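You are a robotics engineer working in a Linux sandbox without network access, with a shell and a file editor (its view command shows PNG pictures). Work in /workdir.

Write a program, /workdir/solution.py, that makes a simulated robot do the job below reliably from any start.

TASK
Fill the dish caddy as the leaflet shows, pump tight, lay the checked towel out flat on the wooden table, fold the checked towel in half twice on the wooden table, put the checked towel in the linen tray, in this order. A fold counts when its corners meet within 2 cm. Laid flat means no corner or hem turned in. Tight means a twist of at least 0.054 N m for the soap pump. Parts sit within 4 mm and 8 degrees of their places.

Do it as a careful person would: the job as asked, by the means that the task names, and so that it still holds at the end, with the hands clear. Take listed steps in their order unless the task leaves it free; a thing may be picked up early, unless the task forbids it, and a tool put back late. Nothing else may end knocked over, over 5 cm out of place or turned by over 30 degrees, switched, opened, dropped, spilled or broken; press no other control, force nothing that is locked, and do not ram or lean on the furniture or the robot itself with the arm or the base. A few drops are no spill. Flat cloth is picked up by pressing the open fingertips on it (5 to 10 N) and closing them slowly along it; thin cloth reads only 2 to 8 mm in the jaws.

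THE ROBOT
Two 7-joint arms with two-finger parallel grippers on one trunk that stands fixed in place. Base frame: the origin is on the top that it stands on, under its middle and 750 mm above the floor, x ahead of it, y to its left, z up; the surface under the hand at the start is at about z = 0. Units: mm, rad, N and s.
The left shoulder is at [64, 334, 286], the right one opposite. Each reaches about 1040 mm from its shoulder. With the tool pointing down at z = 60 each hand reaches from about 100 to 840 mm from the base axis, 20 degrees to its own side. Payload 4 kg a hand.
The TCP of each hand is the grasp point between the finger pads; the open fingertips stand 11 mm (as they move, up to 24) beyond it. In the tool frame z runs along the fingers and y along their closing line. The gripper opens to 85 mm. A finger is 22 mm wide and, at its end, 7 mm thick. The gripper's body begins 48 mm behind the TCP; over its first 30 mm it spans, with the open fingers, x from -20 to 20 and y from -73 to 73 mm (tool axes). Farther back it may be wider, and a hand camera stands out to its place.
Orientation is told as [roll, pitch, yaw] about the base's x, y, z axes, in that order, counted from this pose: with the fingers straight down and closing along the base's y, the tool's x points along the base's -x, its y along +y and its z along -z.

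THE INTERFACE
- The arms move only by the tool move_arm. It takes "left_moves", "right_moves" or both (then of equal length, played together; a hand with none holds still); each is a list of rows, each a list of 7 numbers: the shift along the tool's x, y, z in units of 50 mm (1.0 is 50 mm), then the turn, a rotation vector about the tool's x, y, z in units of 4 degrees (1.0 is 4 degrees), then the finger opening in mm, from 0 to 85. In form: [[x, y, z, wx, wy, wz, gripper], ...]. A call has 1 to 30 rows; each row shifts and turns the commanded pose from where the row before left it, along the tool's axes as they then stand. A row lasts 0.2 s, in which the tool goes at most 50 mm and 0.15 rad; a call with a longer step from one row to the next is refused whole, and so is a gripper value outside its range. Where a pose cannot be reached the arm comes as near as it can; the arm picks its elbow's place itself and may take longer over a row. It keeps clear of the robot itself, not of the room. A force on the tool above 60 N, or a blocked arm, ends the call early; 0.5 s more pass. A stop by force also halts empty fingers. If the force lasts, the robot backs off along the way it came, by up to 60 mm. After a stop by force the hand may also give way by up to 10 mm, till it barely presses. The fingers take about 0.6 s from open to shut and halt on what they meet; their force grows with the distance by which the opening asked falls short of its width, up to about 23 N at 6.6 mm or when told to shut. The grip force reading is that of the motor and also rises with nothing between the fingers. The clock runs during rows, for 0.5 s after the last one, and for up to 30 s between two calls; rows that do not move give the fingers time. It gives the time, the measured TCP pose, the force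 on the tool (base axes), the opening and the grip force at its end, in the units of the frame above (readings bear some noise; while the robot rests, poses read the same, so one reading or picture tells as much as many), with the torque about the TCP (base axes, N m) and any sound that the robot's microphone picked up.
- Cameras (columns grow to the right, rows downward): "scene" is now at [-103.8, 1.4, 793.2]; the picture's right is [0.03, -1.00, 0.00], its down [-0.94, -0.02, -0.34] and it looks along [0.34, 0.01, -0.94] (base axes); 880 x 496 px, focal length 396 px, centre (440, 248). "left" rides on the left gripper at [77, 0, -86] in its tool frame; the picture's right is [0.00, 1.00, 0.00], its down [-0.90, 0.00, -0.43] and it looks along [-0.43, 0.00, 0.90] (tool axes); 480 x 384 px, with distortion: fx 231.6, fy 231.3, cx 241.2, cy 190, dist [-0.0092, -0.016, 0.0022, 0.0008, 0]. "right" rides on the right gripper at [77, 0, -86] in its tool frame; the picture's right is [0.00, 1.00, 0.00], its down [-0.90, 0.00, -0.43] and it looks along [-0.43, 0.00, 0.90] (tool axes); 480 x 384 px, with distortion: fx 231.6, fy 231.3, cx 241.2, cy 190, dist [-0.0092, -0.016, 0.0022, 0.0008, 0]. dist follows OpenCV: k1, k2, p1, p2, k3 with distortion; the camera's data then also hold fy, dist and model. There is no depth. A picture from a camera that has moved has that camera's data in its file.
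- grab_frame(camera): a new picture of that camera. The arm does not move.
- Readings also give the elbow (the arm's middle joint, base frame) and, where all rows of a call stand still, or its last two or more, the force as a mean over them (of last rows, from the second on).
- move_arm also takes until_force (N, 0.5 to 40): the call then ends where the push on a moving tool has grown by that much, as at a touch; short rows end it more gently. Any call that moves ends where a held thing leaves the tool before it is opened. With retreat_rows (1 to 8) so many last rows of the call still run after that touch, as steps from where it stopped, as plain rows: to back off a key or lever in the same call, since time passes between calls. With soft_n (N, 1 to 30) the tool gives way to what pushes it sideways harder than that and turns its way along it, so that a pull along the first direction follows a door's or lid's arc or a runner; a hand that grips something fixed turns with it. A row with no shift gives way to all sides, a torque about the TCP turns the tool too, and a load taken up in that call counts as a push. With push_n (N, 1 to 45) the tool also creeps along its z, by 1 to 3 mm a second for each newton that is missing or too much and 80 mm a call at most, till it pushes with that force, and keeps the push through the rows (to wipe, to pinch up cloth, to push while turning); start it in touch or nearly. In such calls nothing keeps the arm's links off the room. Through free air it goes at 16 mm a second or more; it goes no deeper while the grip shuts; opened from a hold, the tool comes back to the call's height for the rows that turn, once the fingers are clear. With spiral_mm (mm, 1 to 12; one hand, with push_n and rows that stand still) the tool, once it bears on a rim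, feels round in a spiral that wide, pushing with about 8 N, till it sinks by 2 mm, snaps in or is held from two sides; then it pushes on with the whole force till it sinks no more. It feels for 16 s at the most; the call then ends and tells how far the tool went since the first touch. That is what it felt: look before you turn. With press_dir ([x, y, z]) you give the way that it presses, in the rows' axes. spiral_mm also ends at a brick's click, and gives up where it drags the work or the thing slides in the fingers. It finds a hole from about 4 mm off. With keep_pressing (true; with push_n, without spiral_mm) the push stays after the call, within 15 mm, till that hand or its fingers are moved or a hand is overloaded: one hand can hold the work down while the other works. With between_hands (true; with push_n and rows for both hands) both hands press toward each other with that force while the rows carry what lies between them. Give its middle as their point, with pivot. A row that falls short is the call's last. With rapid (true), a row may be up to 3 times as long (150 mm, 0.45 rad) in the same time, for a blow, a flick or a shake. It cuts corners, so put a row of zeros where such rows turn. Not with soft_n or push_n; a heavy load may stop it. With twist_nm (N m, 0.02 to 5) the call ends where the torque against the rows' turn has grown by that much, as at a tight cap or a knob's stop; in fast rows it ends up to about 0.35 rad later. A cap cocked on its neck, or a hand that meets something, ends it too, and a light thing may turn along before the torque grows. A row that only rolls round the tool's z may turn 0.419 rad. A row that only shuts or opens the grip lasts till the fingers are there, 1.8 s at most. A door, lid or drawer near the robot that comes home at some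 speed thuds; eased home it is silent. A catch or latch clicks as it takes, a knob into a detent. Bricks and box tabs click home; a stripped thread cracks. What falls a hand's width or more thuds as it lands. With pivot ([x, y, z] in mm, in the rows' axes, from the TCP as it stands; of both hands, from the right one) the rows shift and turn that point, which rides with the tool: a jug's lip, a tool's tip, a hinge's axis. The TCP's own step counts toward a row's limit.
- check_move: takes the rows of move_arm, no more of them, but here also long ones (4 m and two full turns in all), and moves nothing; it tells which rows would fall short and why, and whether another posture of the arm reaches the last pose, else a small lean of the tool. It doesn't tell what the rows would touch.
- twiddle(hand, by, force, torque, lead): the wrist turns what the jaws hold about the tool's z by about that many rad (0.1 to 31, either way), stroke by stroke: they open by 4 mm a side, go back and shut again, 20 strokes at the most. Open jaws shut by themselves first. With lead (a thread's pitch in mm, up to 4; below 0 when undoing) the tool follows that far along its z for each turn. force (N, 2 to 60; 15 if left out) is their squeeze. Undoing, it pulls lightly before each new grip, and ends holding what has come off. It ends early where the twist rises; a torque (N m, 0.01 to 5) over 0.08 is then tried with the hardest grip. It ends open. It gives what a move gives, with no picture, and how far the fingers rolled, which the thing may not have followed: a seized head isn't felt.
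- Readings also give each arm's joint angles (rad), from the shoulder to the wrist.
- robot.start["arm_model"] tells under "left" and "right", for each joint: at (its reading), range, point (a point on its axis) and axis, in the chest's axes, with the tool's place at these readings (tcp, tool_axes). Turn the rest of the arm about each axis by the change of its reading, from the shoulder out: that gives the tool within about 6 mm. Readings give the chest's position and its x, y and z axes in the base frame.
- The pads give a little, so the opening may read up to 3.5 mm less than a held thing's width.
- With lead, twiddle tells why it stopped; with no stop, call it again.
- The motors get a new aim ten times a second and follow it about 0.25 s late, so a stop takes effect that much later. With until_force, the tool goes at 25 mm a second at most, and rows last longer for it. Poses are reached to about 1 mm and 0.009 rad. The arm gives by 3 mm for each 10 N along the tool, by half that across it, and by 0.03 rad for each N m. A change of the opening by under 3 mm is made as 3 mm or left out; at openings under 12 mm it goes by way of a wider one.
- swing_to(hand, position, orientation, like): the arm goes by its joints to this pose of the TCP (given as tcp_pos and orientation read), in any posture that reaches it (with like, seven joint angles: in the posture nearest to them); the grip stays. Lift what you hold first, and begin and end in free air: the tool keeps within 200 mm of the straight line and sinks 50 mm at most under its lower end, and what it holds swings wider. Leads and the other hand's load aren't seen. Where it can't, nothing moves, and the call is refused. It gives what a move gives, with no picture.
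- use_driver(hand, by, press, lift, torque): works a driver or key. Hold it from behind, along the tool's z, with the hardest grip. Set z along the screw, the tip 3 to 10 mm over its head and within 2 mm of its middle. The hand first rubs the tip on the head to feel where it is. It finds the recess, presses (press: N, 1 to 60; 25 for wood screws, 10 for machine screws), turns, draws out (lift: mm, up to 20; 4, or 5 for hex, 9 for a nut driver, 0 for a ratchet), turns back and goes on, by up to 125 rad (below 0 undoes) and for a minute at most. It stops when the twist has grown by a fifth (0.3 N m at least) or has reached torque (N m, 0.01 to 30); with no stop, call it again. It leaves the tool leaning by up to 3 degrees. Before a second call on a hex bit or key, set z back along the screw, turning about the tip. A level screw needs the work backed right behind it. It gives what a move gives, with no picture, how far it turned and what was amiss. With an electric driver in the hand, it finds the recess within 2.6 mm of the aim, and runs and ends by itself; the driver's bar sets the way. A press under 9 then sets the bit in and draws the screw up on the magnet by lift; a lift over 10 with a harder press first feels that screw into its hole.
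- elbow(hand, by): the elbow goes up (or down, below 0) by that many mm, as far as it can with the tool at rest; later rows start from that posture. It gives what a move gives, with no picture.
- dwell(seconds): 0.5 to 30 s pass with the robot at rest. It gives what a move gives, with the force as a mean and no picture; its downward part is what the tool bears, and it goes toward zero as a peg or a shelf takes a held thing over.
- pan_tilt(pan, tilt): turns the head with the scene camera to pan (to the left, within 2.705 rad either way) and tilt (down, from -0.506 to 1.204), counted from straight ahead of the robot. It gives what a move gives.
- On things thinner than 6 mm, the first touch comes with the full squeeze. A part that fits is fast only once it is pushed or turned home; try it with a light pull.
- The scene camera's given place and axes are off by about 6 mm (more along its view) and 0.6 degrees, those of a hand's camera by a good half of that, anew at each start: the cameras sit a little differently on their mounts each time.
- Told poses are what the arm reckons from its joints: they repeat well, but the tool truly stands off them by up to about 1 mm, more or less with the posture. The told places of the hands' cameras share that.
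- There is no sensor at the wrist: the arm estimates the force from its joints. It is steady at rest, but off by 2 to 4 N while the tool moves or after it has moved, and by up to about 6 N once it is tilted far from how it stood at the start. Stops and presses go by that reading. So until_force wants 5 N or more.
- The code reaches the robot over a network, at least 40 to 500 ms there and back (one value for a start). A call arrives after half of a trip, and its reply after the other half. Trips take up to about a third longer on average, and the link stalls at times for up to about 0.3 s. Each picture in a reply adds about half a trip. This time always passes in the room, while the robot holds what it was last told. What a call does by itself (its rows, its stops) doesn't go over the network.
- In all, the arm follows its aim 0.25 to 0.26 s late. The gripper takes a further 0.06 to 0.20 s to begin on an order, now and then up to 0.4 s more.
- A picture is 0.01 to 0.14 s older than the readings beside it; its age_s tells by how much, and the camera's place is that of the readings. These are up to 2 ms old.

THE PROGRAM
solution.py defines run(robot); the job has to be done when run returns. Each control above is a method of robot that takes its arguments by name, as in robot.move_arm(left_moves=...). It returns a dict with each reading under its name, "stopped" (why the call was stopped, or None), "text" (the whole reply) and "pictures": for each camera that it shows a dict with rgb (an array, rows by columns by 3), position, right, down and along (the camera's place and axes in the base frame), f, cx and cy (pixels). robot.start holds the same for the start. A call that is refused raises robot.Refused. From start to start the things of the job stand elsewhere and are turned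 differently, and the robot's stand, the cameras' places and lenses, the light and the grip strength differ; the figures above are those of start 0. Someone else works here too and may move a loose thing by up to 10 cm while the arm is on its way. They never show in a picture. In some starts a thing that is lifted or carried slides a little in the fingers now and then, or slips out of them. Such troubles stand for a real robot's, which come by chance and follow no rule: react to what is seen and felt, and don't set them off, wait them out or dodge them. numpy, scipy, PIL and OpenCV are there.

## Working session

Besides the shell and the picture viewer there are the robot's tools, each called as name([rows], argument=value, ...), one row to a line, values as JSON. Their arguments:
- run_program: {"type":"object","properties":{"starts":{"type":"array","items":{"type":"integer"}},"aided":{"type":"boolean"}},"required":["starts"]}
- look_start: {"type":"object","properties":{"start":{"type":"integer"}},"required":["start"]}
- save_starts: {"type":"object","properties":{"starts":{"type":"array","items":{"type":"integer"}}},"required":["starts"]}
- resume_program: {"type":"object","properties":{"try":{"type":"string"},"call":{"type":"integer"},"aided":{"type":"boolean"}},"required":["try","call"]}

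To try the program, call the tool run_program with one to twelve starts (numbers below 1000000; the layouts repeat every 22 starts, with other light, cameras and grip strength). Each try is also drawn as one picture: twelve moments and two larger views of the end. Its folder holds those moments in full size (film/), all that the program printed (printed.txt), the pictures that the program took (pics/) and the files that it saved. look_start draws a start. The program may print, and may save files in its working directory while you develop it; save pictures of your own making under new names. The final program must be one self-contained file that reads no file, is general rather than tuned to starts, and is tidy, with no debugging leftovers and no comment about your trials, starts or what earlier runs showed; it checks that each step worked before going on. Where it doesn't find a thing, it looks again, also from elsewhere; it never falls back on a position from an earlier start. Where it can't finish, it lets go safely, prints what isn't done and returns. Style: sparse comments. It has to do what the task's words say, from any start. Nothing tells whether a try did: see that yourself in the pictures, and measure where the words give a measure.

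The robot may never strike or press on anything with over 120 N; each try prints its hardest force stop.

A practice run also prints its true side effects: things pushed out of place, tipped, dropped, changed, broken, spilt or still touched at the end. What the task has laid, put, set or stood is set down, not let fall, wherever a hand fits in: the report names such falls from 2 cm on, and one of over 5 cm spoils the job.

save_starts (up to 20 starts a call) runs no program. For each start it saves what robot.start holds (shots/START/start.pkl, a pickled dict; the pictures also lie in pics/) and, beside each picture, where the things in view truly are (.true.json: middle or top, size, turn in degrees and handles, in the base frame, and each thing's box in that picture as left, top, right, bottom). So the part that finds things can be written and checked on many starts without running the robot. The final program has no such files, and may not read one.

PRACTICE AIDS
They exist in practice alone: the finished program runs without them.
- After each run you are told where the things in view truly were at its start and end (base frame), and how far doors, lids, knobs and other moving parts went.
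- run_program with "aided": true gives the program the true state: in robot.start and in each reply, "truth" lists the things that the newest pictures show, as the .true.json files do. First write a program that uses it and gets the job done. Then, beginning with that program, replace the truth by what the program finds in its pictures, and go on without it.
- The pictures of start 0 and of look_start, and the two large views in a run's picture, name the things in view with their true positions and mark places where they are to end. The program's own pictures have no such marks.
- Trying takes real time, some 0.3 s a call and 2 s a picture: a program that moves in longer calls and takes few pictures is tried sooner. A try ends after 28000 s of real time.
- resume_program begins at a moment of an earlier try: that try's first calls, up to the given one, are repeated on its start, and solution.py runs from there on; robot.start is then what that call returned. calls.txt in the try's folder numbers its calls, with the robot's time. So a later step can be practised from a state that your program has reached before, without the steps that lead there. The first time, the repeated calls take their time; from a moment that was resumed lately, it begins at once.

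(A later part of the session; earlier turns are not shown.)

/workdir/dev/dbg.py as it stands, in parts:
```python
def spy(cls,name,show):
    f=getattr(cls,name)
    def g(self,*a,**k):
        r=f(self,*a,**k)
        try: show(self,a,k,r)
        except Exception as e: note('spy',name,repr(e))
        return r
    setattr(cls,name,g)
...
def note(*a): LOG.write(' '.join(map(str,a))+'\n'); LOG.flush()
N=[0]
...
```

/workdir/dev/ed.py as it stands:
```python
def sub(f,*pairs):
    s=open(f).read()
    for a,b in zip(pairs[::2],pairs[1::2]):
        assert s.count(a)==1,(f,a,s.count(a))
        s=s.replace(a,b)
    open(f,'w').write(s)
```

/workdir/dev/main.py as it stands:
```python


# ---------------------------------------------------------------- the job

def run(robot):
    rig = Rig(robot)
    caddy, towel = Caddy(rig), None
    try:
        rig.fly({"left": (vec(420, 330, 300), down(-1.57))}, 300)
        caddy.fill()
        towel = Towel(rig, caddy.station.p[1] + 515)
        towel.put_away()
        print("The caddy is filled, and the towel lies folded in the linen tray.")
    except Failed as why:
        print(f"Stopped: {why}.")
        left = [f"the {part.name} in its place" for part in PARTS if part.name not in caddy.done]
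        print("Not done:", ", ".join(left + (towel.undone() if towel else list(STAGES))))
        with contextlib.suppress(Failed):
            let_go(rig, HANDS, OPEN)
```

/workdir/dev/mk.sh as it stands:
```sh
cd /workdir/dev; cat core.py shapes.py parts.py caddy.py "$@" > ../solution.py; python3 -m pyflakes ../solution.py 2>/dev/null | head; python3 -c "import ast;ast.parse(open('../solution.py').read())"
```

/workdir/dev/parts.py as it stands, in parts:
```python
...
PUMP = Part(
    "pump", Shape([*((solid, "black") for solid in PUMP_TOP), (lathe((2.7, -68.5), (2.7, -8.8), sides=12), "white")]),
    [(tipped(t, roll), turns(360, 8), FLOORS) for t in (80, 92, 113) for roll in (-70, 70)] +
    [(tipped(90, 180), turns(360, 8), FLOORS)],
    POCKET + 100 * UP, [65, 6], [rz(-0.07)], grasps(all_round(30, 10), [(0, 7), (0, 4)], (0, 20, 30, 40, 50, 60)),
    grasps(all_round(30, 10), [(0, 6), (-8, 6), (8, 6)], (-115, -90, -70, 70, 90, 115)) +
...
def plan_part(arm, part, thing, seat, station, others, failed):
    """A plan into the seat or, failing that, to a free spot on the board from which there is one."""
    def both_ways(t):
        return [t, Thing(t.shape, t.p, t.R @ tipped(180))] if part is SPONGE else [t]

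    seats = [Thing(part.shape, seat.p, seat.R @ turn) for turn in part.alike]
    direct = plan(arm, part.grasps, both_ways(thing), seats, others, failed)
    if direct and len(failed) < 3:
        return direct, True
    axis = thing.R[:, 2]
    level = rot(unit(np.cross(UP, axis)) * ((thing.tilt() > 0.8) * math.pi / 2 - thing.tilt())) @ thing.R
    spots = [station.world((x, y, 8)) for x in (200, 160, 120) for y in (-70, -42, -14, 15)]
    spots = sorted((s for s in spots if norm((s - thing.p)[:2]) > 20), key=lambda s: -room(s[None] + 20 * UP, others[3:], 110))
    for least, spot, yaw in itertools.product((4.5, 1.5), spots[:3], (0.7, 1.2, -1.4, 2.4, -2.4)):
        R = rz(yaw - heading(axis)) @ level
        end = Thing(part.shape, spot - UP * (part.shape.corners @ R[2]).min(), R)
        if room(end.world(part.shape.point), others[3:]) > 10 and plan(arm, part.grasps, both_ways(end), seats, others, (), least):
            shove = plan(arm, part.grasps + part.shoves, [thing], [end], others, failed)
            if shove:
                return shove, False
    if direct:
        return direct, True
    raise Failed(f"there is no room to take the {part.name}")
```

```bash
cd /workdir/dev; python3 - <<'E'
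from ed import sub
sub('parts.py','if direct and len(failed) < 3:','if direct and (len(failed) < 3 or part is PUMP):')
E
cat > run_full.py <<'E'
_run=run
def run(robot):
    global ROUNDS,SKEW
    ROUNDS=36
    SKEW=(0.015,0.03,0.045)[int(robot.start['pictures']['scene']['rgb'].sum())%3]
    _run(robot)
spy(Caddy,'fill',lambda s,a,k,r:note('CADDY done #%d t%.0f'%(N[0],s.rig.now['t'])))
E
sh mk.sh cloth.py towel.py main.py dbg.py dbg2.py run_full.py; cat t23.py mock.py; python3 t23.py 099_start4:79,99,197 099_start12:415,432; cut -c1-200 ../out/log.txt | head -60
```

```text
from mock import *
import mock,time,glob,re
def go(run,k,**st):
    t0=time.time(); L=open(glob.glob(f'/workdir/runs/{run}*/log.txt')[0]).read().split('\n'); S=[l for l in L if l.startswith('scene')]
    rig=Rig(Mock([picfile(run,k)[9:]])); t=Towel(rig,5 if run.endswith('t11') else -45); t.brink=566; t.tray.home=Thing(TRAY,(382,102,0)); t.__dict__.update(st)
    if S: rig.offset['scene']=vec(*map(float,re.findall(r'-?\d+\.\d*',S[0])[:6]))
    note('---',run,k)
    try: t.advance()
    except Failed as e: note('FAILED',e)
for a in sys.argv[1:]:
    run,ks,*st=a.split(':')
    for k in ks.split(','): go(run,int(k),**eval('dict(%s)'%''.join(st)))

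from util import *
import math,os
os.chdir('/workdir/out')
exec(open('/workdir/solution.py').read())
class Mock:
    class Refused(Exception): pass
    def __init__(s,pics,start=0):
        s.start=pickle.load(open(f'/workdir/shots/{start}/start.pkl','rb')); s.now=dict(s.start); s.pics=pics; s.i=0
        s.arm={h:Arm(s.start['arm_model'][h],np.array(s.start['chest position'])) for h in HANDS}
        s.now['stopped']=None; s.now['text']=''
    def reply(s): s.now=dict(s.now); return s.now
    def grab_frame(s,camera):
        r={}; r['pictures']={camera:pic('/workdir/'+s.pics[min(s.i,len(s.pics)-1)])}; s.i+=1; return r
    def put(s,h,p,R,q):
        s.now[h+'_tcp_pos']=p.round(1).tolist(); s.now[h+'_orientation']=Rotation.from_matrix(R@POINTING_DOWN).as_euler('xyz').tolist(); s.now[h+'_joint angles']=q.tolist()
        s.now[h+'_elbow']=s.arm[h].forward(q)[2][3].tolist()
    def move_arm(s,**k):
        s.now=dict(s.now)
        for h in HANDS:
            if h+'_moves' in k:
                p=np.array(s.now[h+'_tcp_pos']);R=Rotation.from_euler('xyz',s.now[h+'_orientation']).as_matrix()@POINTING_DOWN;q=np.array(s.now[h+'_joint angles']);w=9
                for r in k[h+'_moves']:
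                    assert norm(r[:3])<=1.001 and norm(r[3:6])*math.radians(4)<=.1501 and 0<=r[6]<=85,r
                    p=p+R@np.array(r[:3])*50;R=R@rot(np.array(r[3:6])*math.radians(4)); q,miss=s.arm[h].follow(q,p,R); w=min(w,s.arm[h].margin(q),9 if miss<3 else -1)
                if w<-.02: note('   tight',h,p,round(w,2),q)
                s.put(h,p,R,q); s.now[h+'_width']=max(r[6],2.3)
        s.now['t']+=.5+.2*len(k.get('left_moves') or k['right_moves']); return s.now
    def swing_to(s,hand,position,orientation,like):
        note('   swing',hand); s.put(hand,np.array(position),Rotation.from_euler('xyz',orientation).as_matrix()@POINTING_DOWN,np.array(like)); return s.reply()
    def elbow(s,hand,by): return s.reply()
    def pan_tilt(s,**k): return s.reply()
    def dwell(s,**k): return s.reply()
--- 099_start4 79
   swing left
  #4 t8 swing_to {'hand': 'left'} l[460. 425. 330.] F[0. 0. 0.] w85.0/0.3  
see #5 t8 a0.50 [[538, 79]]
rect (492.0, 328.0) [ 80.5 676.3 -39.1 -43.5] stray 116.1
rect (492.0, 328.0) [ 80.5 676.3 -39.1 -43.5] stray 116.1
>> spread #5
chk #8
moved? 0.000
pinch #12 l[505.  69.] y-104 w2.3/0.3 r[ 271. -265.] y68 w2.3/0.0
stretched 551
see #17 t32 a0.50 [[538, 79]]
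--- 099_start4 99
   swing left
  #24 t8 swing_to {'hand': 'left'} l[460. 425. 330.] F[0. 0. 0.] w85.0/0.3  
see #25 t8 a0.47 [[535, 104]]
rect (492.0, 328.0) [ 84.3 798.3  79.9 -56.8] stray 119.1
rect (492.0, 328.0) [ 84.3 798.3  79.9 -56.8] stray 119.1
>> spread #25
chk #28
moved? 0.000
pinch #32 l[282. 149.] y-72 w2.3/0.3 r[ 295. -247.] y99 w2.3/0.0
stretched 551
see #37 t32 a0.47 [[535, 104]]
--- 099_start4 197
   swing left
  #44 t8 swing_to {'hand': 'left'} l[460. 425. 330.] F[0. 0. 0.] w85.0/0.3  
see #45 t8 a0.39 [[402, -268], [400, 207]]
>> spread #45
chk #48
moved? 0.000
pinch #52 l[511. 145.] y-126 w2.3/0.3 r[ 376. -244.] y78 w2.3/0.0
stretched 551
see #57 t31 a0.39 [[402, -268], [400, 207]]
--- 099_start12 415
   swing left
  #64 t8 swing_to {'hand': 'left'} l[460. 425. 330.] F[0. 0. 0.] w85.0/0.3  
see #65 t8 a0.91 [[249, -296], [541, -295], [547, 195], [261, 203]]
rect (492.0, 328.0) [ -1.4 -20.2  -3.4 -36. ] stray 12.7
rect (492.0, 328.0) [ -1.4 -20.2  -3.4 -36. ] stray 12.7
tips [[264.0, 201.0], [250.0, -293.0], [542.0, -297.0], [548.0, 196.0]] [False False False False] [  2.2 -36.4   0.5 -44. ]
>> lay_out #65
chk #68
moved? 0.000
pinch #72 l[271. 177.] y173 w2.3/0.3 r[ 262. -272.] y180 w2.3/0.0
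--- 099_start12 432
   swing left
  #83 t8 swing_to {'hand': 'left'} l[460. 425. 330.] F[0. 0. 0.] w85.0/0.3  
see #84 t8 a0.86 [[209, -267], [501, -286], [499, 204], [207, 180]]
rect (492.0, 328.0) [-26.8 -33.4   3.  -45.4] stray 12.1
rect (492.0, 328.0) [-26.8 -33.4   3.  -45.4] stray 12.1
tips [[209.0, 184.0], [211.0, -274.0], [503.0, -288.0], [500.0, 207.0]] [False False False False] [-34.3 -36.1   2.3 -35.7]
>> lay_out #84
chk #87
moved? 0.000
pinch #91 l[488. 179.] y185 w2.3/0.3 r[ 491. -262.] y173 w2.3/0.0
```

run_program(starts=[2,12,14,15,16,17,18,20,21,6,9,1], aided=true)

```text
start 2: the program ran to its end; ended at 2110 s after 881 calls; force stops 0; side effects: towel tray was pushed out of place; picture: runs/101_start2/film.png
truly, at the start (base frame, mm): drip cup middle [481.0, -675.0, 22.0], turned 130.0 degrees; palm brush middle [542.0, -522.0, 38.0], turned -52.0 degrees; dish sponge middle [404.0, -658.0, 34.0], turned 11.0 degrees; soap flask middle [412.0, -566.0, 57.0], turned -147.0 degrees; soap pump middle [464.0, -457.0, 20.0], turned 8.0 degrees; checked towel middle [348.0, -212.0, 19.0], its own corners [[358.0, -307.0, 1.0], [424.0, -245.0, 3.0], [250.0, -109.0, 1.0], [285.0, -129.0, 4.0]], 21% lying open; wooden table top [165.0, -230.0, 0.0], turned -90.0 degrees; towel tray top [385.0, 113.0, 4.0], turned 93.0 degrees; caddy board middle [365.0, -560.0, 35.0], turned 90.0 degrees; linen tray middle [385.0, 113.0, 14.0], turned 93.0 degrees; dish caddy middle [260.0, -560.0, 22.0], turned 90.0 degrees
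truly, at the end (base frame, mm): drip cup middle [260.0, -623.0, 29.0], turned 132.0 degrees; palm brush middle [261.0, -624.0, 51.0], turned -50.0 degrees; checked towel middle [303.0, 62.0, 13.0], its own corners [[284.0, 186.0, 3.0], [327.0, -65.0, 3.0], [358.0, -45.0, 3.0], [350.0, 153.0, 2.0]], 27% lying open; wooden table top [165.0, -230.0, 0.0], turned -90.0 degrees; towel tray top [387.0, 371.0, 4.0], turned 90.0 degrees; linen tray middle [387.0, 371.0, 14.0], turned 90.0 degrees

start 12: the simulator could not run this start; take another

start 14: the simulator could not run this start; take another

start 15: the program ran to its end; ended at 1461 s after 711 calls; force stops 0; side effects: none; picture: runs/101_start15/film.png
truly, at the start (base frame, mm): drip cup middle [518.0, -596.0, 23.0], turned 108.0 degrees; palm brush middle [436.0, -539.0, 41.0], turned 14.0 degrees; dish sponge middle [391.0, -649.0, 34.0], turned 178.0 degrees; soap flask middle [365.0, -551.0, 57.0], turned -175.0 degrees; soap pump middle [335.0, -460.0, 18.0], turned 132.0 degrees; checked towel middle [337.0, -186.0, 17.0], its own corners [[368.0, -277.0, 1.0], [423.0, -202.0, 9.0], [205.0, -114.0, 3.0], [258.0, -71.0, 39.0]], 24% lying open; wooden table top [165.0, -230.0, 0.0], turned -90.0 degrees; towel tray top [342.0, 159.0, 4.0], turned 89.0 degrees; caddy board middle [365.0, -560.0, 35.0], turned 90.0 degrees; dish caddy middle [260.0, -560.0, 22.0], turned 90.0 degrees; linen tray middle [342.0, 159.0, 14.0], turned 89.0 degrees
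truly, at the end (base frame, mm): drip cup middle [259.0, -623.0, 29.0], turned 109.0 degrees; palm brush middle [259.0, -623.0, 51.0], turned 15.0 degrees; dish sponge middle [257.0, -562.0, 51.0], turned 91.0 degrees; soap flask middle [258.0, -492.0, 63.0], turned 179.0 degrees; soap pump middle [266.0, -492.0, 90.0], turned 88.0 degrees; checked towel middle [336.0, 154.0, 7.0], its own corners [[443.0, 62.0, 5.0], [452.0, 77.0, 11.0], [443.0, 60.0, 12.0], [447.0, 61.0, 10.0]], 26% lying open; wooden table top [165.0, -230.0, 0.0], turned -90.0 degrees; towel tray top [341.0, 158.0, 4.0], turned 89.0 degrees; caddy board middle [365.0, -559.0, 35.0], turned 90.0 degrees; dish caddy middle [259.0, -559.0, 22.0], turned 91.0 degrees; linen tray middle [341.0, 158.0, 14.0], turned 89.0 degrees

start 16: the simulator could not run this start; take another

start 17: the program ran to its end; ended at 1724 s after 800 calls; force stops 0; side effects: towel tray was pushed out of place; picture: runs/101_start17/film.png
truly, at the start (base frame, mm): drip cup middle [537.0, -567.0, 21.0], turned 40.0 degrees; palm brush middle [500.0, -459.0, 41.0], turned -36.0 degrees; dish sponge middle [378.0, -647.0, 34.0], turned -77.0 degrees; soap flask middle [450.0, -558.0, 57.0], turned -56.0 degrees; soap pump middle [419.0, -492.0, 20.0], turned 100.0 degrees; checked towel middle [277.0, -191.0, 19.0], its own corners [[309.0, -286.0, 1.0], [372.0, -231.0, 14.0], [154.0, -107.0, 1.0], [177.0, -204.0, 6.0]], 22% lying open; wooden table top [165.0, -230.0, 0.0], turned -90.0 degrees; towel tray top [315.0, 63.0, 4.0], turned 91.0 degrees; caddy board middle [365.0, -560.0, 35.0], turned 90.0 degrees; dish caddy middle [260.0, -560.0, 22.0], turned 90.0 degrees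; linen tray middle [315.0, 63.0, 14.0], turned 91.0 degrees; caddy leaflet middle [70.0, -679.0, 133.0], turned 92.0 degrees
truly, at the end (base frame, mm): drip cup middle [260.0, -625.0, 29.0], turned 73.0 degrees; palm brush middle [259.0, -624.0, 51.0], turned -36.0 degrees; dish sponge middle [258.0, -565.0, 40.0], turned -89.0 degrees; soap flask middle [259.0, -492.0, 63.0], turned -92.0 degrees; soap pump middle [268.0, -493.0, 90.0], turned 88.0 degrees; checked towel middle [380.0, -47.0, 2.0], its own corners [[236.0, 201.0, 1.0], [545.0, 198.0, 6.0], [538.0, -292.0, 2.0], [208.0, -286.0, 1.0]], 97% lying open; wooden table top [165.0, -230.0, 0.0], turned -90.0 degrees; linen tray middle [384.0, 369.0, 14.0], turned 90.0 degrees; dish caddy middle [259.0, -560.0, 22.0], turned 90.0 degrees; caddy board middle [365.0, -560.0, 35.0], turned 90.0 degrees; caddy leaflet middle [70.0, -679.0, 133.0], turned 92.0 degrees; salt mill middle [-190.0, 300.0, 90.0], turned 90.0 degrees

start 18: the simulator could not run this start; take another

start 20: the simulator could not run this start; take another

start 21: the program ran to its end; ended at 932 s after 460 calls; force stops 0; side effects: none; picture: runs/101_start21/film.png
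truly, at the start (base frame, mm): drip cup middle [497.0, -633.0, 23.0], turned 174.0 degrees; palm brush middle [517.0, -540.0, 41.0], turned -125.0 degrees; dish sponge middle [383.0, -712.0, 14.0], turned 96.0 degrees; soap flask middle [365.0, -545.0, 57.0], turned 155.0 degrees; soap pump middle [506.0, -460.0, 18.0], turned 61.0 degrees; checked towel middle [370.0, -204.0, 19.0], its own corners [[418.0, -291.0, 1.0], [470.0, -203.0, 16.0], [243.0, -159.0, 1.0], [325.0, -187.0, 23.0]], 23% lying open; wooden table top [165.0, -230.0, 0.0], turned -90.0 degrees; towel tray top [308.0, 145.0, 4.0], turned 73.0 degrees; caddy board middle [365.0, -560.0, 35.0], turned 90.0 degrees; dish caddy middle [260.0, -560.0, 22.0], turned 90.0 degrees; linen tray middle [308.0, 145.0, 14.0], turned 73.0 degrees
truly, at the end (base frame, mm): palm brush middle [260.0, -624.0, 51.0], turned -125.0 degrees; dish sponge middle [260.0, -572.0, 48.0], turned 90.0 degrees; soap flask middle [365.0, -545.0, 57.0], turned 155.0 degrees; soap pump middle [506.0, -460.0, 18.0], turned 61.0 degrees; checked towel middle [370.0, -204.0, 19.0], its own corners [[418.0, -291.0, 1.0], [470.0, -203.0, 16.0], [243.0, -159.0, 1.0], [325.0, -187.0, 23.0]], 23% lying open; wooden table top [165.0, -230.0, 0.0], turned -90.0 degrees; towel tray top [308.0, 145.0, 4.0], turned 73.0 degrees; linen tray middle [308.0, 145.0, 14.0], turned 73.0 degrees; dish caddy middle [260.0, -560.0, 22.0], turned 90.0 degrees; caddy board middle [365.0, -560.0, 35.0], turned 90.0 degrees

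start 6: the simulator could not run this start; take another

start 9: the simulator could not run this start; take another

start 1: the program ran to its end; ended at 2013 s after 881 calls; force stops 0; side effects: towel tray was pushed out of place; picture: runs/101_start1/film.png
truly, at the start (base frame, mm): drip cup middle [511.0, -626.0, 23.0], turned 0.0 degrees; palm brush middle [338.0, -488.0, 41.0], turned -78.0 degrees; dish sponge middle [444.0, -470.0, 34.0], turned -78.0 degrees; soap flask middle [536.0, -430.0, 53.0], turned 66.0 degrees; soap pump middle [405.0, -580.0, 20.0], turned 25.0 degrees; checked towel middle [367.0, -182.0, 20.0], its own corners [[379.0, -284.0, 1.0], [458.0, -228.0, 6.0], [250.0, -95.0, 1.0], [249.0, -77.0, 16.0]], 22% lying open; wooden table top [165.0, -230.0, 0.0], turned -90.0 degrees; towel tray top [357.0, 117.0, 4.0], turned 93.0 degrees; caddy leaflet middle [-2.0, -645.0, 133.0], turned 97.0 degrees; dish caddy middle [260.0, -560.0, 22.0], turned 90.0 degrees; linen tray middle [357.0, 117.0, 14.0], turned 93.0 degrees; caddy board middle [365.0, -560.0, 35.0], turned 90.0 degrees
truly, at the end (base frame, mm): drip cup middle [259.0, -624.0, 29.0], turned 0.0 degrees; palm brush middle [259.0, -624.0, 51.0], turned -79.0 degrees; dish sponge middle [260.0, -563.0, 40.0], turned -90.0 degrees; soap flask middle [260.0, -492.0, 63.0], turned 87.0 degrees; soap pump middle [268.0, -493.0, 90.0], turned 84.0 degrees; checked towel middle [359.0, -65.0, 8.0], its own corners [[317.0, -90.0, 21.0], [345.0, 150.0, 18.0], [313.0, -288.0, 3.0], [566.0, -246.0, 1.0]], 51% lying open; wooden table top [165.0, -230.0, 0.0], turned -90.0 degrees; towel tray top [387.0, 369.0, 4.0], turned 90.0 degrees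; linen tray middle [387.0, 369.0, 14.0], turned 90.0 degrees; dish caddy middle [260.0, -560.0, 22.0], turned 90.0 degrees; caddy board middle [365.0, -560.0, 35.0], turned 90.0 degrees
```

```bash
cd /workdir; python3 dev/sum.py 101 | cut -c1-1900; grep -h "^CADDY" runs/101*/log.txt | tr '\n' ' '
```

```text
== 101_start1
!sponge: the sponge is not between the fingers slide#249 draw_out#259(a.23 c0) spread#275(a.35 c1) lay_out#293(a.50 c3) !the fingers missed the cloth lay_out#307(a.51 c4) fold_once#324(a1.00 c4 d-8,1,-10,-4 z9 R-10,-1,-3,8,4) push_out#343(a.51 c4 G9,12 [[201,-87,1],[536,-86,1],[545,-85,3],[212,-90,4]] R9,-1,8,-2,3) fold_again#358(a.51 c4 G11,12 [[247,-104,1],[580,-116,1],[590,-114,4],[258,-107,4]] R12,-5,10,-2,3) draw_out#377(a.27 c3 G27 x[-10,14,-5,1] y[0,3,1,-3] z[1,14,3,2] LOOSE R-2,19,0,10,3) draw_out#393(a.19 c2) draw_out#409(a.21 c1 G75 x[-20,44,-22,-2] y[-18,22,1,-5] z[1,11,6,1]) spread#425(a.42 c2) spread#447(a.59 c2) !stopped in row 11 (right hand): the held thing left the tool spread#467(a.39 c0) spread#487(a.55 c2) spread#509(a.40 c1) spread#529(a.47 c2) lay_out#551(a.85 c4) skim#568(a.99 c3 d-59,-1,-40,-10 z5 R-6,2,-6,-1,9) skim#582(a.92 c3) spread#594(a.55 c2) !the fingers missed the cloth draw_out#608(a.57 c1) spread#624(a.31 c1) !stopped in row 15 (right hand): the held thing left the tool spread#644(a.30 c0) spread#662(a.38 c1) spread#687(a.84 c1) lay_out#712(a.91 c4) lay_out#729(a.90 c3) fold_once#746(a1.01 c3 d-4,2,-12,-3 z12 R-4,-2,1,8,12) spread#765(a.52 c3 G4,20 [[195,-75,1],[530,-89,1],[533,-86,2],[206,-81,17]] LOOSE R11,1,8,-2,4) draw_out#783(a.28 c1) !stopped in row 15 (right hand): the held thing left the tool draw_out#797(a.24 c1) !stopped in row 7 (left hand): the held thing left the tool draw_out#810(a.22 c0) draw_out#826(a.25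 c0) spread#842(a.31 c2) spread#862(a.52 c2) !Stopped: the towel could not be put away. !Not done: laying the towel flat, its first fold, its second fold, putt
== 101_start12
slide#234 draw_out#244(a.24 c0) spread#261(a.31 c0) spread#279(a.35 c2)
== 101_start14
!drip cup: the drip cup is not between the fingers slide#278 draw_out#288(a.22 c0) spread#304(a.32 c1) spread#322(a.46 c2)
== 101_start15
slide#361 draw_out#371(a.24 c1) spread#387(a.34 c2) !stopped in row 8 (left hand): the held thing left the tool spread#407(a.36 c2) lay_out#425(a.52 c3) smooth#444(a.96 c3 d-11,-7,-32,1 z1 R-2,2,-24,-14,13) fold_once#454(a1.02 c4 d0,0,-1,-1 z2 R-5,9,1,1,5) push_out#473(a.51 c4 G2,6 [[204,-88,2],[535,-89,2],[536,-87,1],[200,-83,1]] R7,-2,8,-3,3) push_out#488(a.51 c4 G2,6 [[257,-112,2],[588,-122,-1],[589,-120,-2],[253,-107,1]] R9,-3,-3,-3,5) push_out#501(a.50 c4 G3,6 [[260,-109,2],[588,-122,-4],[590,-121,-6],[256,-104,1]] R6,-2,-12,-2,3) spread#518(a.48 c4 G3,6 [[264,-101,2],[590,-124,-6],[591,-123,-9],[261,-96,1]] R-1,-1,-26,-1,3) !the towel is not in sight draw_out#536(a.23 c2) spread#552(a.39 c0) lay_out#574(a.74 c2) smooth#591(a1.00 c4 d-8,-1,-13,-11 z16 R-6,5,-3,-4,8) fold_once#601(a1.01 c4 d0,3,-14,-1 z16 R-9,4,3,2,6) push_out#620(a.51 c4 G3,17 [[208,-86,1],[537,-89,1],[537,-87,3],[203,-83,17]] R4,0,8,-2,3) fold_again#634(a.50 c4 G5,16 [[260,-112,1],[590,-122,-6],[589,-121,-1],[259,-111,17]] R0,-2,2,-2,4) push_out#655(a.26 c4 G13 x[4,2,-6,2] y[0,2,4,-5] z[1,7,7,3] R-2,6,1,3,3) slide#668 stow#678(a.26 c4 G12 x[4,2,-6,1] y[-1,1,4,-5] z[1,7,6,3] R-4,10,0,4,3) slide#701 !The caddy is filled, and the towel lies folded in the linen tray.
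== 101_start16
slide#251 draw_out#261(a.26 c0) spread#277(a.26 c2) spread#295(a.45 c3)
== 101_start17
draw_out#237(a.23 c0) slide#253 draw_out#263(a.12 c0) spread#279(a.26 c1) lay_out#299(a.67 c2) skim#316(a.99 c2 d-18,-1,-27,-24 z1 R-4,11,-6,-12,9) smooth#328(a1.02 c3 d-8,-1,-17,-9 z1 R4,6,-5,1,6) skim#338(a1.01 c3 d-10,1,-20,-11 z1 R5,4,-7,2,5) spread#350(a1.02 c3 d-8,1,-21,-10 z1 R5,4,-6,2,6) !the fingers missed the cloth skim#364(a1.00 c2 d-20,0,-18,-14 z7 R7,5,-11,-5,5) smooth#376(a1.01 c3 d-14,0,-18,-12 z7 R7,4,-9,-1,4) skim#386(a1.01 c3 d-13,2,-20,-10 z6 R5,4,-9,1,4) spread#399(a1.01 c3 d-12,2,-21,-8 z6 R4,6,-6,1,3) !the fingers missed the cloth skim#413(a.99 c2 d-30,-1,-19,-16 z21 R5,10,-13,-10,5) smooth#425(a1.00 c2 d-21,-1,-19,-16 z20 R7,8,-10,-6,5) skim#435(a1.00 c2 d-21,1,-21,-15 z19 R6,9,-11,-5,5) spread#448(a1.01 c3 d-14,2,-23,-8 z10 R2,11,-6,-3,4) !the fingers missed the cloth skim#462(a.99 c3 d-15,-10,-34,0 z7 R-14,3,1,-2,6) spread#474(a.64 c2) draw_out#494(a.51 c2) !the fingers missed the cloth draw_out#511(a.52 c1) spread#528(a.37 c1) spread#550(a.54 c2) spread#574(a.41 c1) lay_out#594(a.46 c3) fold_once#611(a.99 c4 d-11,-5,-12,-6 z8 R-5,0,-7,-4,7) push_out#630(a.51 c4 G8,20 [[208,-86,16],[536,-85,1],[529,-82,1],[195,-83,1]] R8,-7,7,-2,3) spread#646(a.50 c3 G7,21 [[261,-104,16],[588,-121,1],[582,-118,1],[247,-100,1]] LOOSE R14,-3,-2,-7,5) !the fingers missed the cloth spread#660(a.48 c3 G15,16 [[259,-92,12],[589,-106,1],[579,-119,1],[249,-90,1]]) !the fingers missed the cloth draw_out#674(a.47 c3 G14,16 [[264,-81,11],[589,-98,1],[583,-113,3],[256,-86,1]]) spread#690(a.38 c0) spread#712(a.57 c3) !the fingers missed the cloth spread#726(a.56 c3) lay_out#748(a.74 c3) !the fingers missed the cloth lay_out#764(a.70 c3) lay_out#784(a.98 c4 d-16,4,-13,-9 z6 R-11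,3,-7,-6,8) !Stopped: the towel could not be put away. !Not done: laying the towel flat, its first fold, its second fold, putt
== 101_start18
slide#265 draw_out#275(a.24 c0) spread#291(a.30 c0) lay_out#309(a.52 c3) fold_once#326(a1.00 c4 d-2,0,-12,-5 z8 R-8,2,-3,0,5)
== 101_start2
!drip cup: stopped in row 2 (right hand): the held thing left the tool slide#266 draw_out#276(a.22 c1) spread#292(a.31 c1) spread#310(a.36 c1) lay_out#334(a.83 c3) lay_out#351(a.98 c4 d-13,0,-92,-5 z6 R15,6,-36,-4,11) lay_out#368(a.97 c3 d-35,-4,-63,-8 z5 R13,4,-28,-7,14) smooth#385(a.96 c3 d-10,-5,-80,-8 z18 R-12,8,-45,3,12) smooth#395(a.96 c2 d-8,-3,-71,-13 z15 R-23,8,-33,0,12) skim#405(a.96 c2 d-10,-1,-68,-13 z14 R-23,8,-32,0,11) fold_once#418(a1.02 c4 d-1,1,-13,-9 z14 R-2,4,2,2,3) push_out#437(a.52 c4 G6,6 [[198,-88,1],[536,-81,1],[539,-83,6],[203,-91,3]] R8,2,15,0,2) fold_again#451(a.52 c4 G4,6 [[248,-113,1],[585,-116,0],[587,-119,2],[253,-116,3]] R14,-1,6,2,2) draw_out#472(a.27 c3 G24 x[-5,11,-4,-1] y[-2,6,4,-8] z[1,17,4,4] LOOSE R4,10,2,9,3) draw_out#488(a.23 c2) !the fingers missed the cloth draw_out#504(a.23 c2) draw_out#523(a.21 c2) draw_out#539(a.18 c0 G74 x[5,-31,26,0] y[-14,-14,31,-3] z[1,1,16,1]) draw_out#555(a.23 c1) spread#571(a.38 c0) spread#593(a.76 c2) fold_once#619(a1.01 c4 d-5,-2,-22,-3 z12 R-1,-4,0,6,4) push_out#638(a.52 c4 G6,9 [[538,-84,1],[206,-82,12],[205,-89,17],[535,-86,6]] R7,1,10,-2,3) spread#651(a.51 c3 G9,9 [[588,-120,-4],[258,-108,12],[257,-115,17],[586,-122,5]] LOOSE R7,-2,8,1,2) !the fingers missed the cloth spread#665(a.49 c4 G5,21 [[586,-113,-7],[262,-92,12],[260,-96,15],[583,-117,13]]) spread#690(a.77 c2) lay_out#714(a.87 c3) spread#731(a.96 c2 d-13,-10,-55,-1 z4 R7,-5,-34,-6,10) !the fingers missed the cloth spread#745(a.94 c3 d-15,-8,-46,1 z13 R9,-23,-39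,6,10) lay_out#767(a.83 c3) smooth#784(a.99 c2 d-15,-6,-20,-4 z12 R4,4,-21,2,8) fold_once#794(a1.02 c4 d-3,1,-5,-2 z7 R0,7,-3,4,6) push_out#813(a.52 c4 G3,6 [[540,-84,2],[205,-85,9],[204,-86,12],[536,-87,6]] R8,2,7,-2,3) fold_again#831(a.51 c4 G3,9 [[590,-120,-4],[256,-114,9],[255,-115,12],[587,-123,4]] R6,-2,7,0,3) draw_out#850(a.27 c3 G16 x[6,-5,-5,3] y[2,0,0,-2] z[19,7,11,10] 
== 101_start20
!drip cup: stopped in row 2 (right hand): the held thing left the tool slide#270 draw_out#280(a.23 c0) spread#297(a.29 c1) lay_out#315(a.52 c2)
== 101_start21
!sponge: the sponge was not found !sponge: the sponge was not found !sponge: the sponge was not found !sponge: the sponge was not found !sponge: the sponge was not found !sponge: the sponge was not found !Stopped: the sponge could not be put in its place. !Not done: the sponge in its place, the flask in its place, the pump in
== 101_start6
!flask: the flask is not where it was !pump: the fingers met something on the way to the pump
== 101_start9
!sponge: the sponge was not found !sponge: the sponge was not found !sponge: the sponge was not found !sponge: the sponge was not found !sponge: the sponge was not found
CADDY done #238 t470 CADDY done #221 t440 CADDY done #265 t522 CADDY done #350 t608 CADDY done #240 t454 CADDY done #225 t444 CADDY done #252 t471 CADDY done #255 t527 CADDY done #259 t504 
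```

```bash
cd /workdir; ls; ls dev; wc -l dev/*.py | tail -70; cat dev/mk.sh; nproc
```

```text
dev
log.txt
out
pics
runs
shots
solution.py
start0
base0.py
caddy.py
caddy_v1.py
cat.py
cloth.py
cloth_v2.py
core.py
dbg.py
dbg2.py
e1.py
e10.py
e11.py
e12.py
e13.py
e14.py
e15.py
e16.py
e17.py
e18.py
e2.py
e3.py
e4.py
e5.py
e6.py
e7.py
e8.py
e9.py
ed.py
exp_fold.py
exp_move.py
exp_screw.py
exp_survey.py
hc.py
last.sh
lg.sh
log.txt
main.py
mk.sh
mkv.sh
mock.py
mont.py
parts.py
parts_v1.py
run_caddy.py
run_e.py
run_flat.py
run_full.py
run_x.py
seen.py
shapes.py
sheet.py
sm.py
sum.py
t1.py
t10.py
t11.py
t12.py
t13.py
t14.py
t15.py
t16.py
t17.py
t18.py
t19.py
t2.py
t20.py
t21.py
t22.py
t23.py
t24.py
t25.py
t26.py
t27.py
t28.py
t29.py
t3.py
t30.py
t31.py
t32.py
t4.py
t5.py
t6.py
t7.py
t8.py
t9.py
tl.sh
top.py
towel.py
towel_old.py
towel_v2.py
towel_v3.py
towel_v4.py
towel_v5.py
towel_v6.py
tr.py
two.py
util.py
v.py
zoom.py
     3 dev/e7.py
    17 dev/e8.py
    10 dev/e9.py
     6 dev/ed.py
   271 dev/exp_fold.py
    73 dev/exp_move.py
    13 dev/exp_screw.py
    19 dev/exp_survey.py
     5 dev/hc.py
    19 dev/main.py
    32 dev/mock.py
    18 dev/mont.py
   192 dev/parts.py
   186 dev/parts_v1.py
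     6 dev/run_caddy.py
     8 dev/run_e.py
     8 dev/run_flat.py
     7 dev/run_full.py
    21 dev/run_x.py
    10 dev/seen.py
   267 dev/shapes.py
    18 dev/sheet.py
    18 dev/sm.py
    21 dev/sum.py
    11 dev/t1.py
    28 dev/t10.py
     7 dev/t11.py
    36 dev/t12.py
    13 dev/t13.py
    16 dev/t14.py
    10 dev/t15.py
    13 dev/t16.py
    13 dev/t17.py
    12 dev/t18.py
     9 dev/t19.py
    18 dev/t2.py
    12 dev/t20.py
    13 dev/t21.py
    19 dev/t22.py
    13 dev/t23.py
     8 dev/t24.py
    19 dev/t25.py
    19 dev/t26.py
    14 dev/t27.py
    29 dev/t28.py
    19 dev/t29.py
    14 dev/t3.py
    21 dev/t30.py
    19 dev/t31.py
    19 dev/t32.py
    13 dev/t4.py
    17 dev/t5.py
    10 dev/t6.py
    63 dev/t7.py
     8 dev/t8.py
    21 dev/t9.py
    14 dev/top.py
   641 dev/towel.py
   265 dev/towel_old.py
   394 dev/towel_v2.py
   456 dev/towel_v3.py
   534 dev/towel_v4.py
   563 dev/towel_v5.py
   600 dev/towel_v6.py
    18 dev/tr.py
     5 dev/two.py
    15 dev/util.py
     1 dev/v.py
    25 dev/zoom.py
  7202 total
cd /workdir/dev; cat core.py shapes.py parts.py caddy.py "$@" > ../solution.py; python3 -m pyflakes ../solution.py 2>/dev/null | head; python3 -c "import ast;ast.parse(open('../solution.py').read())"
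2
```

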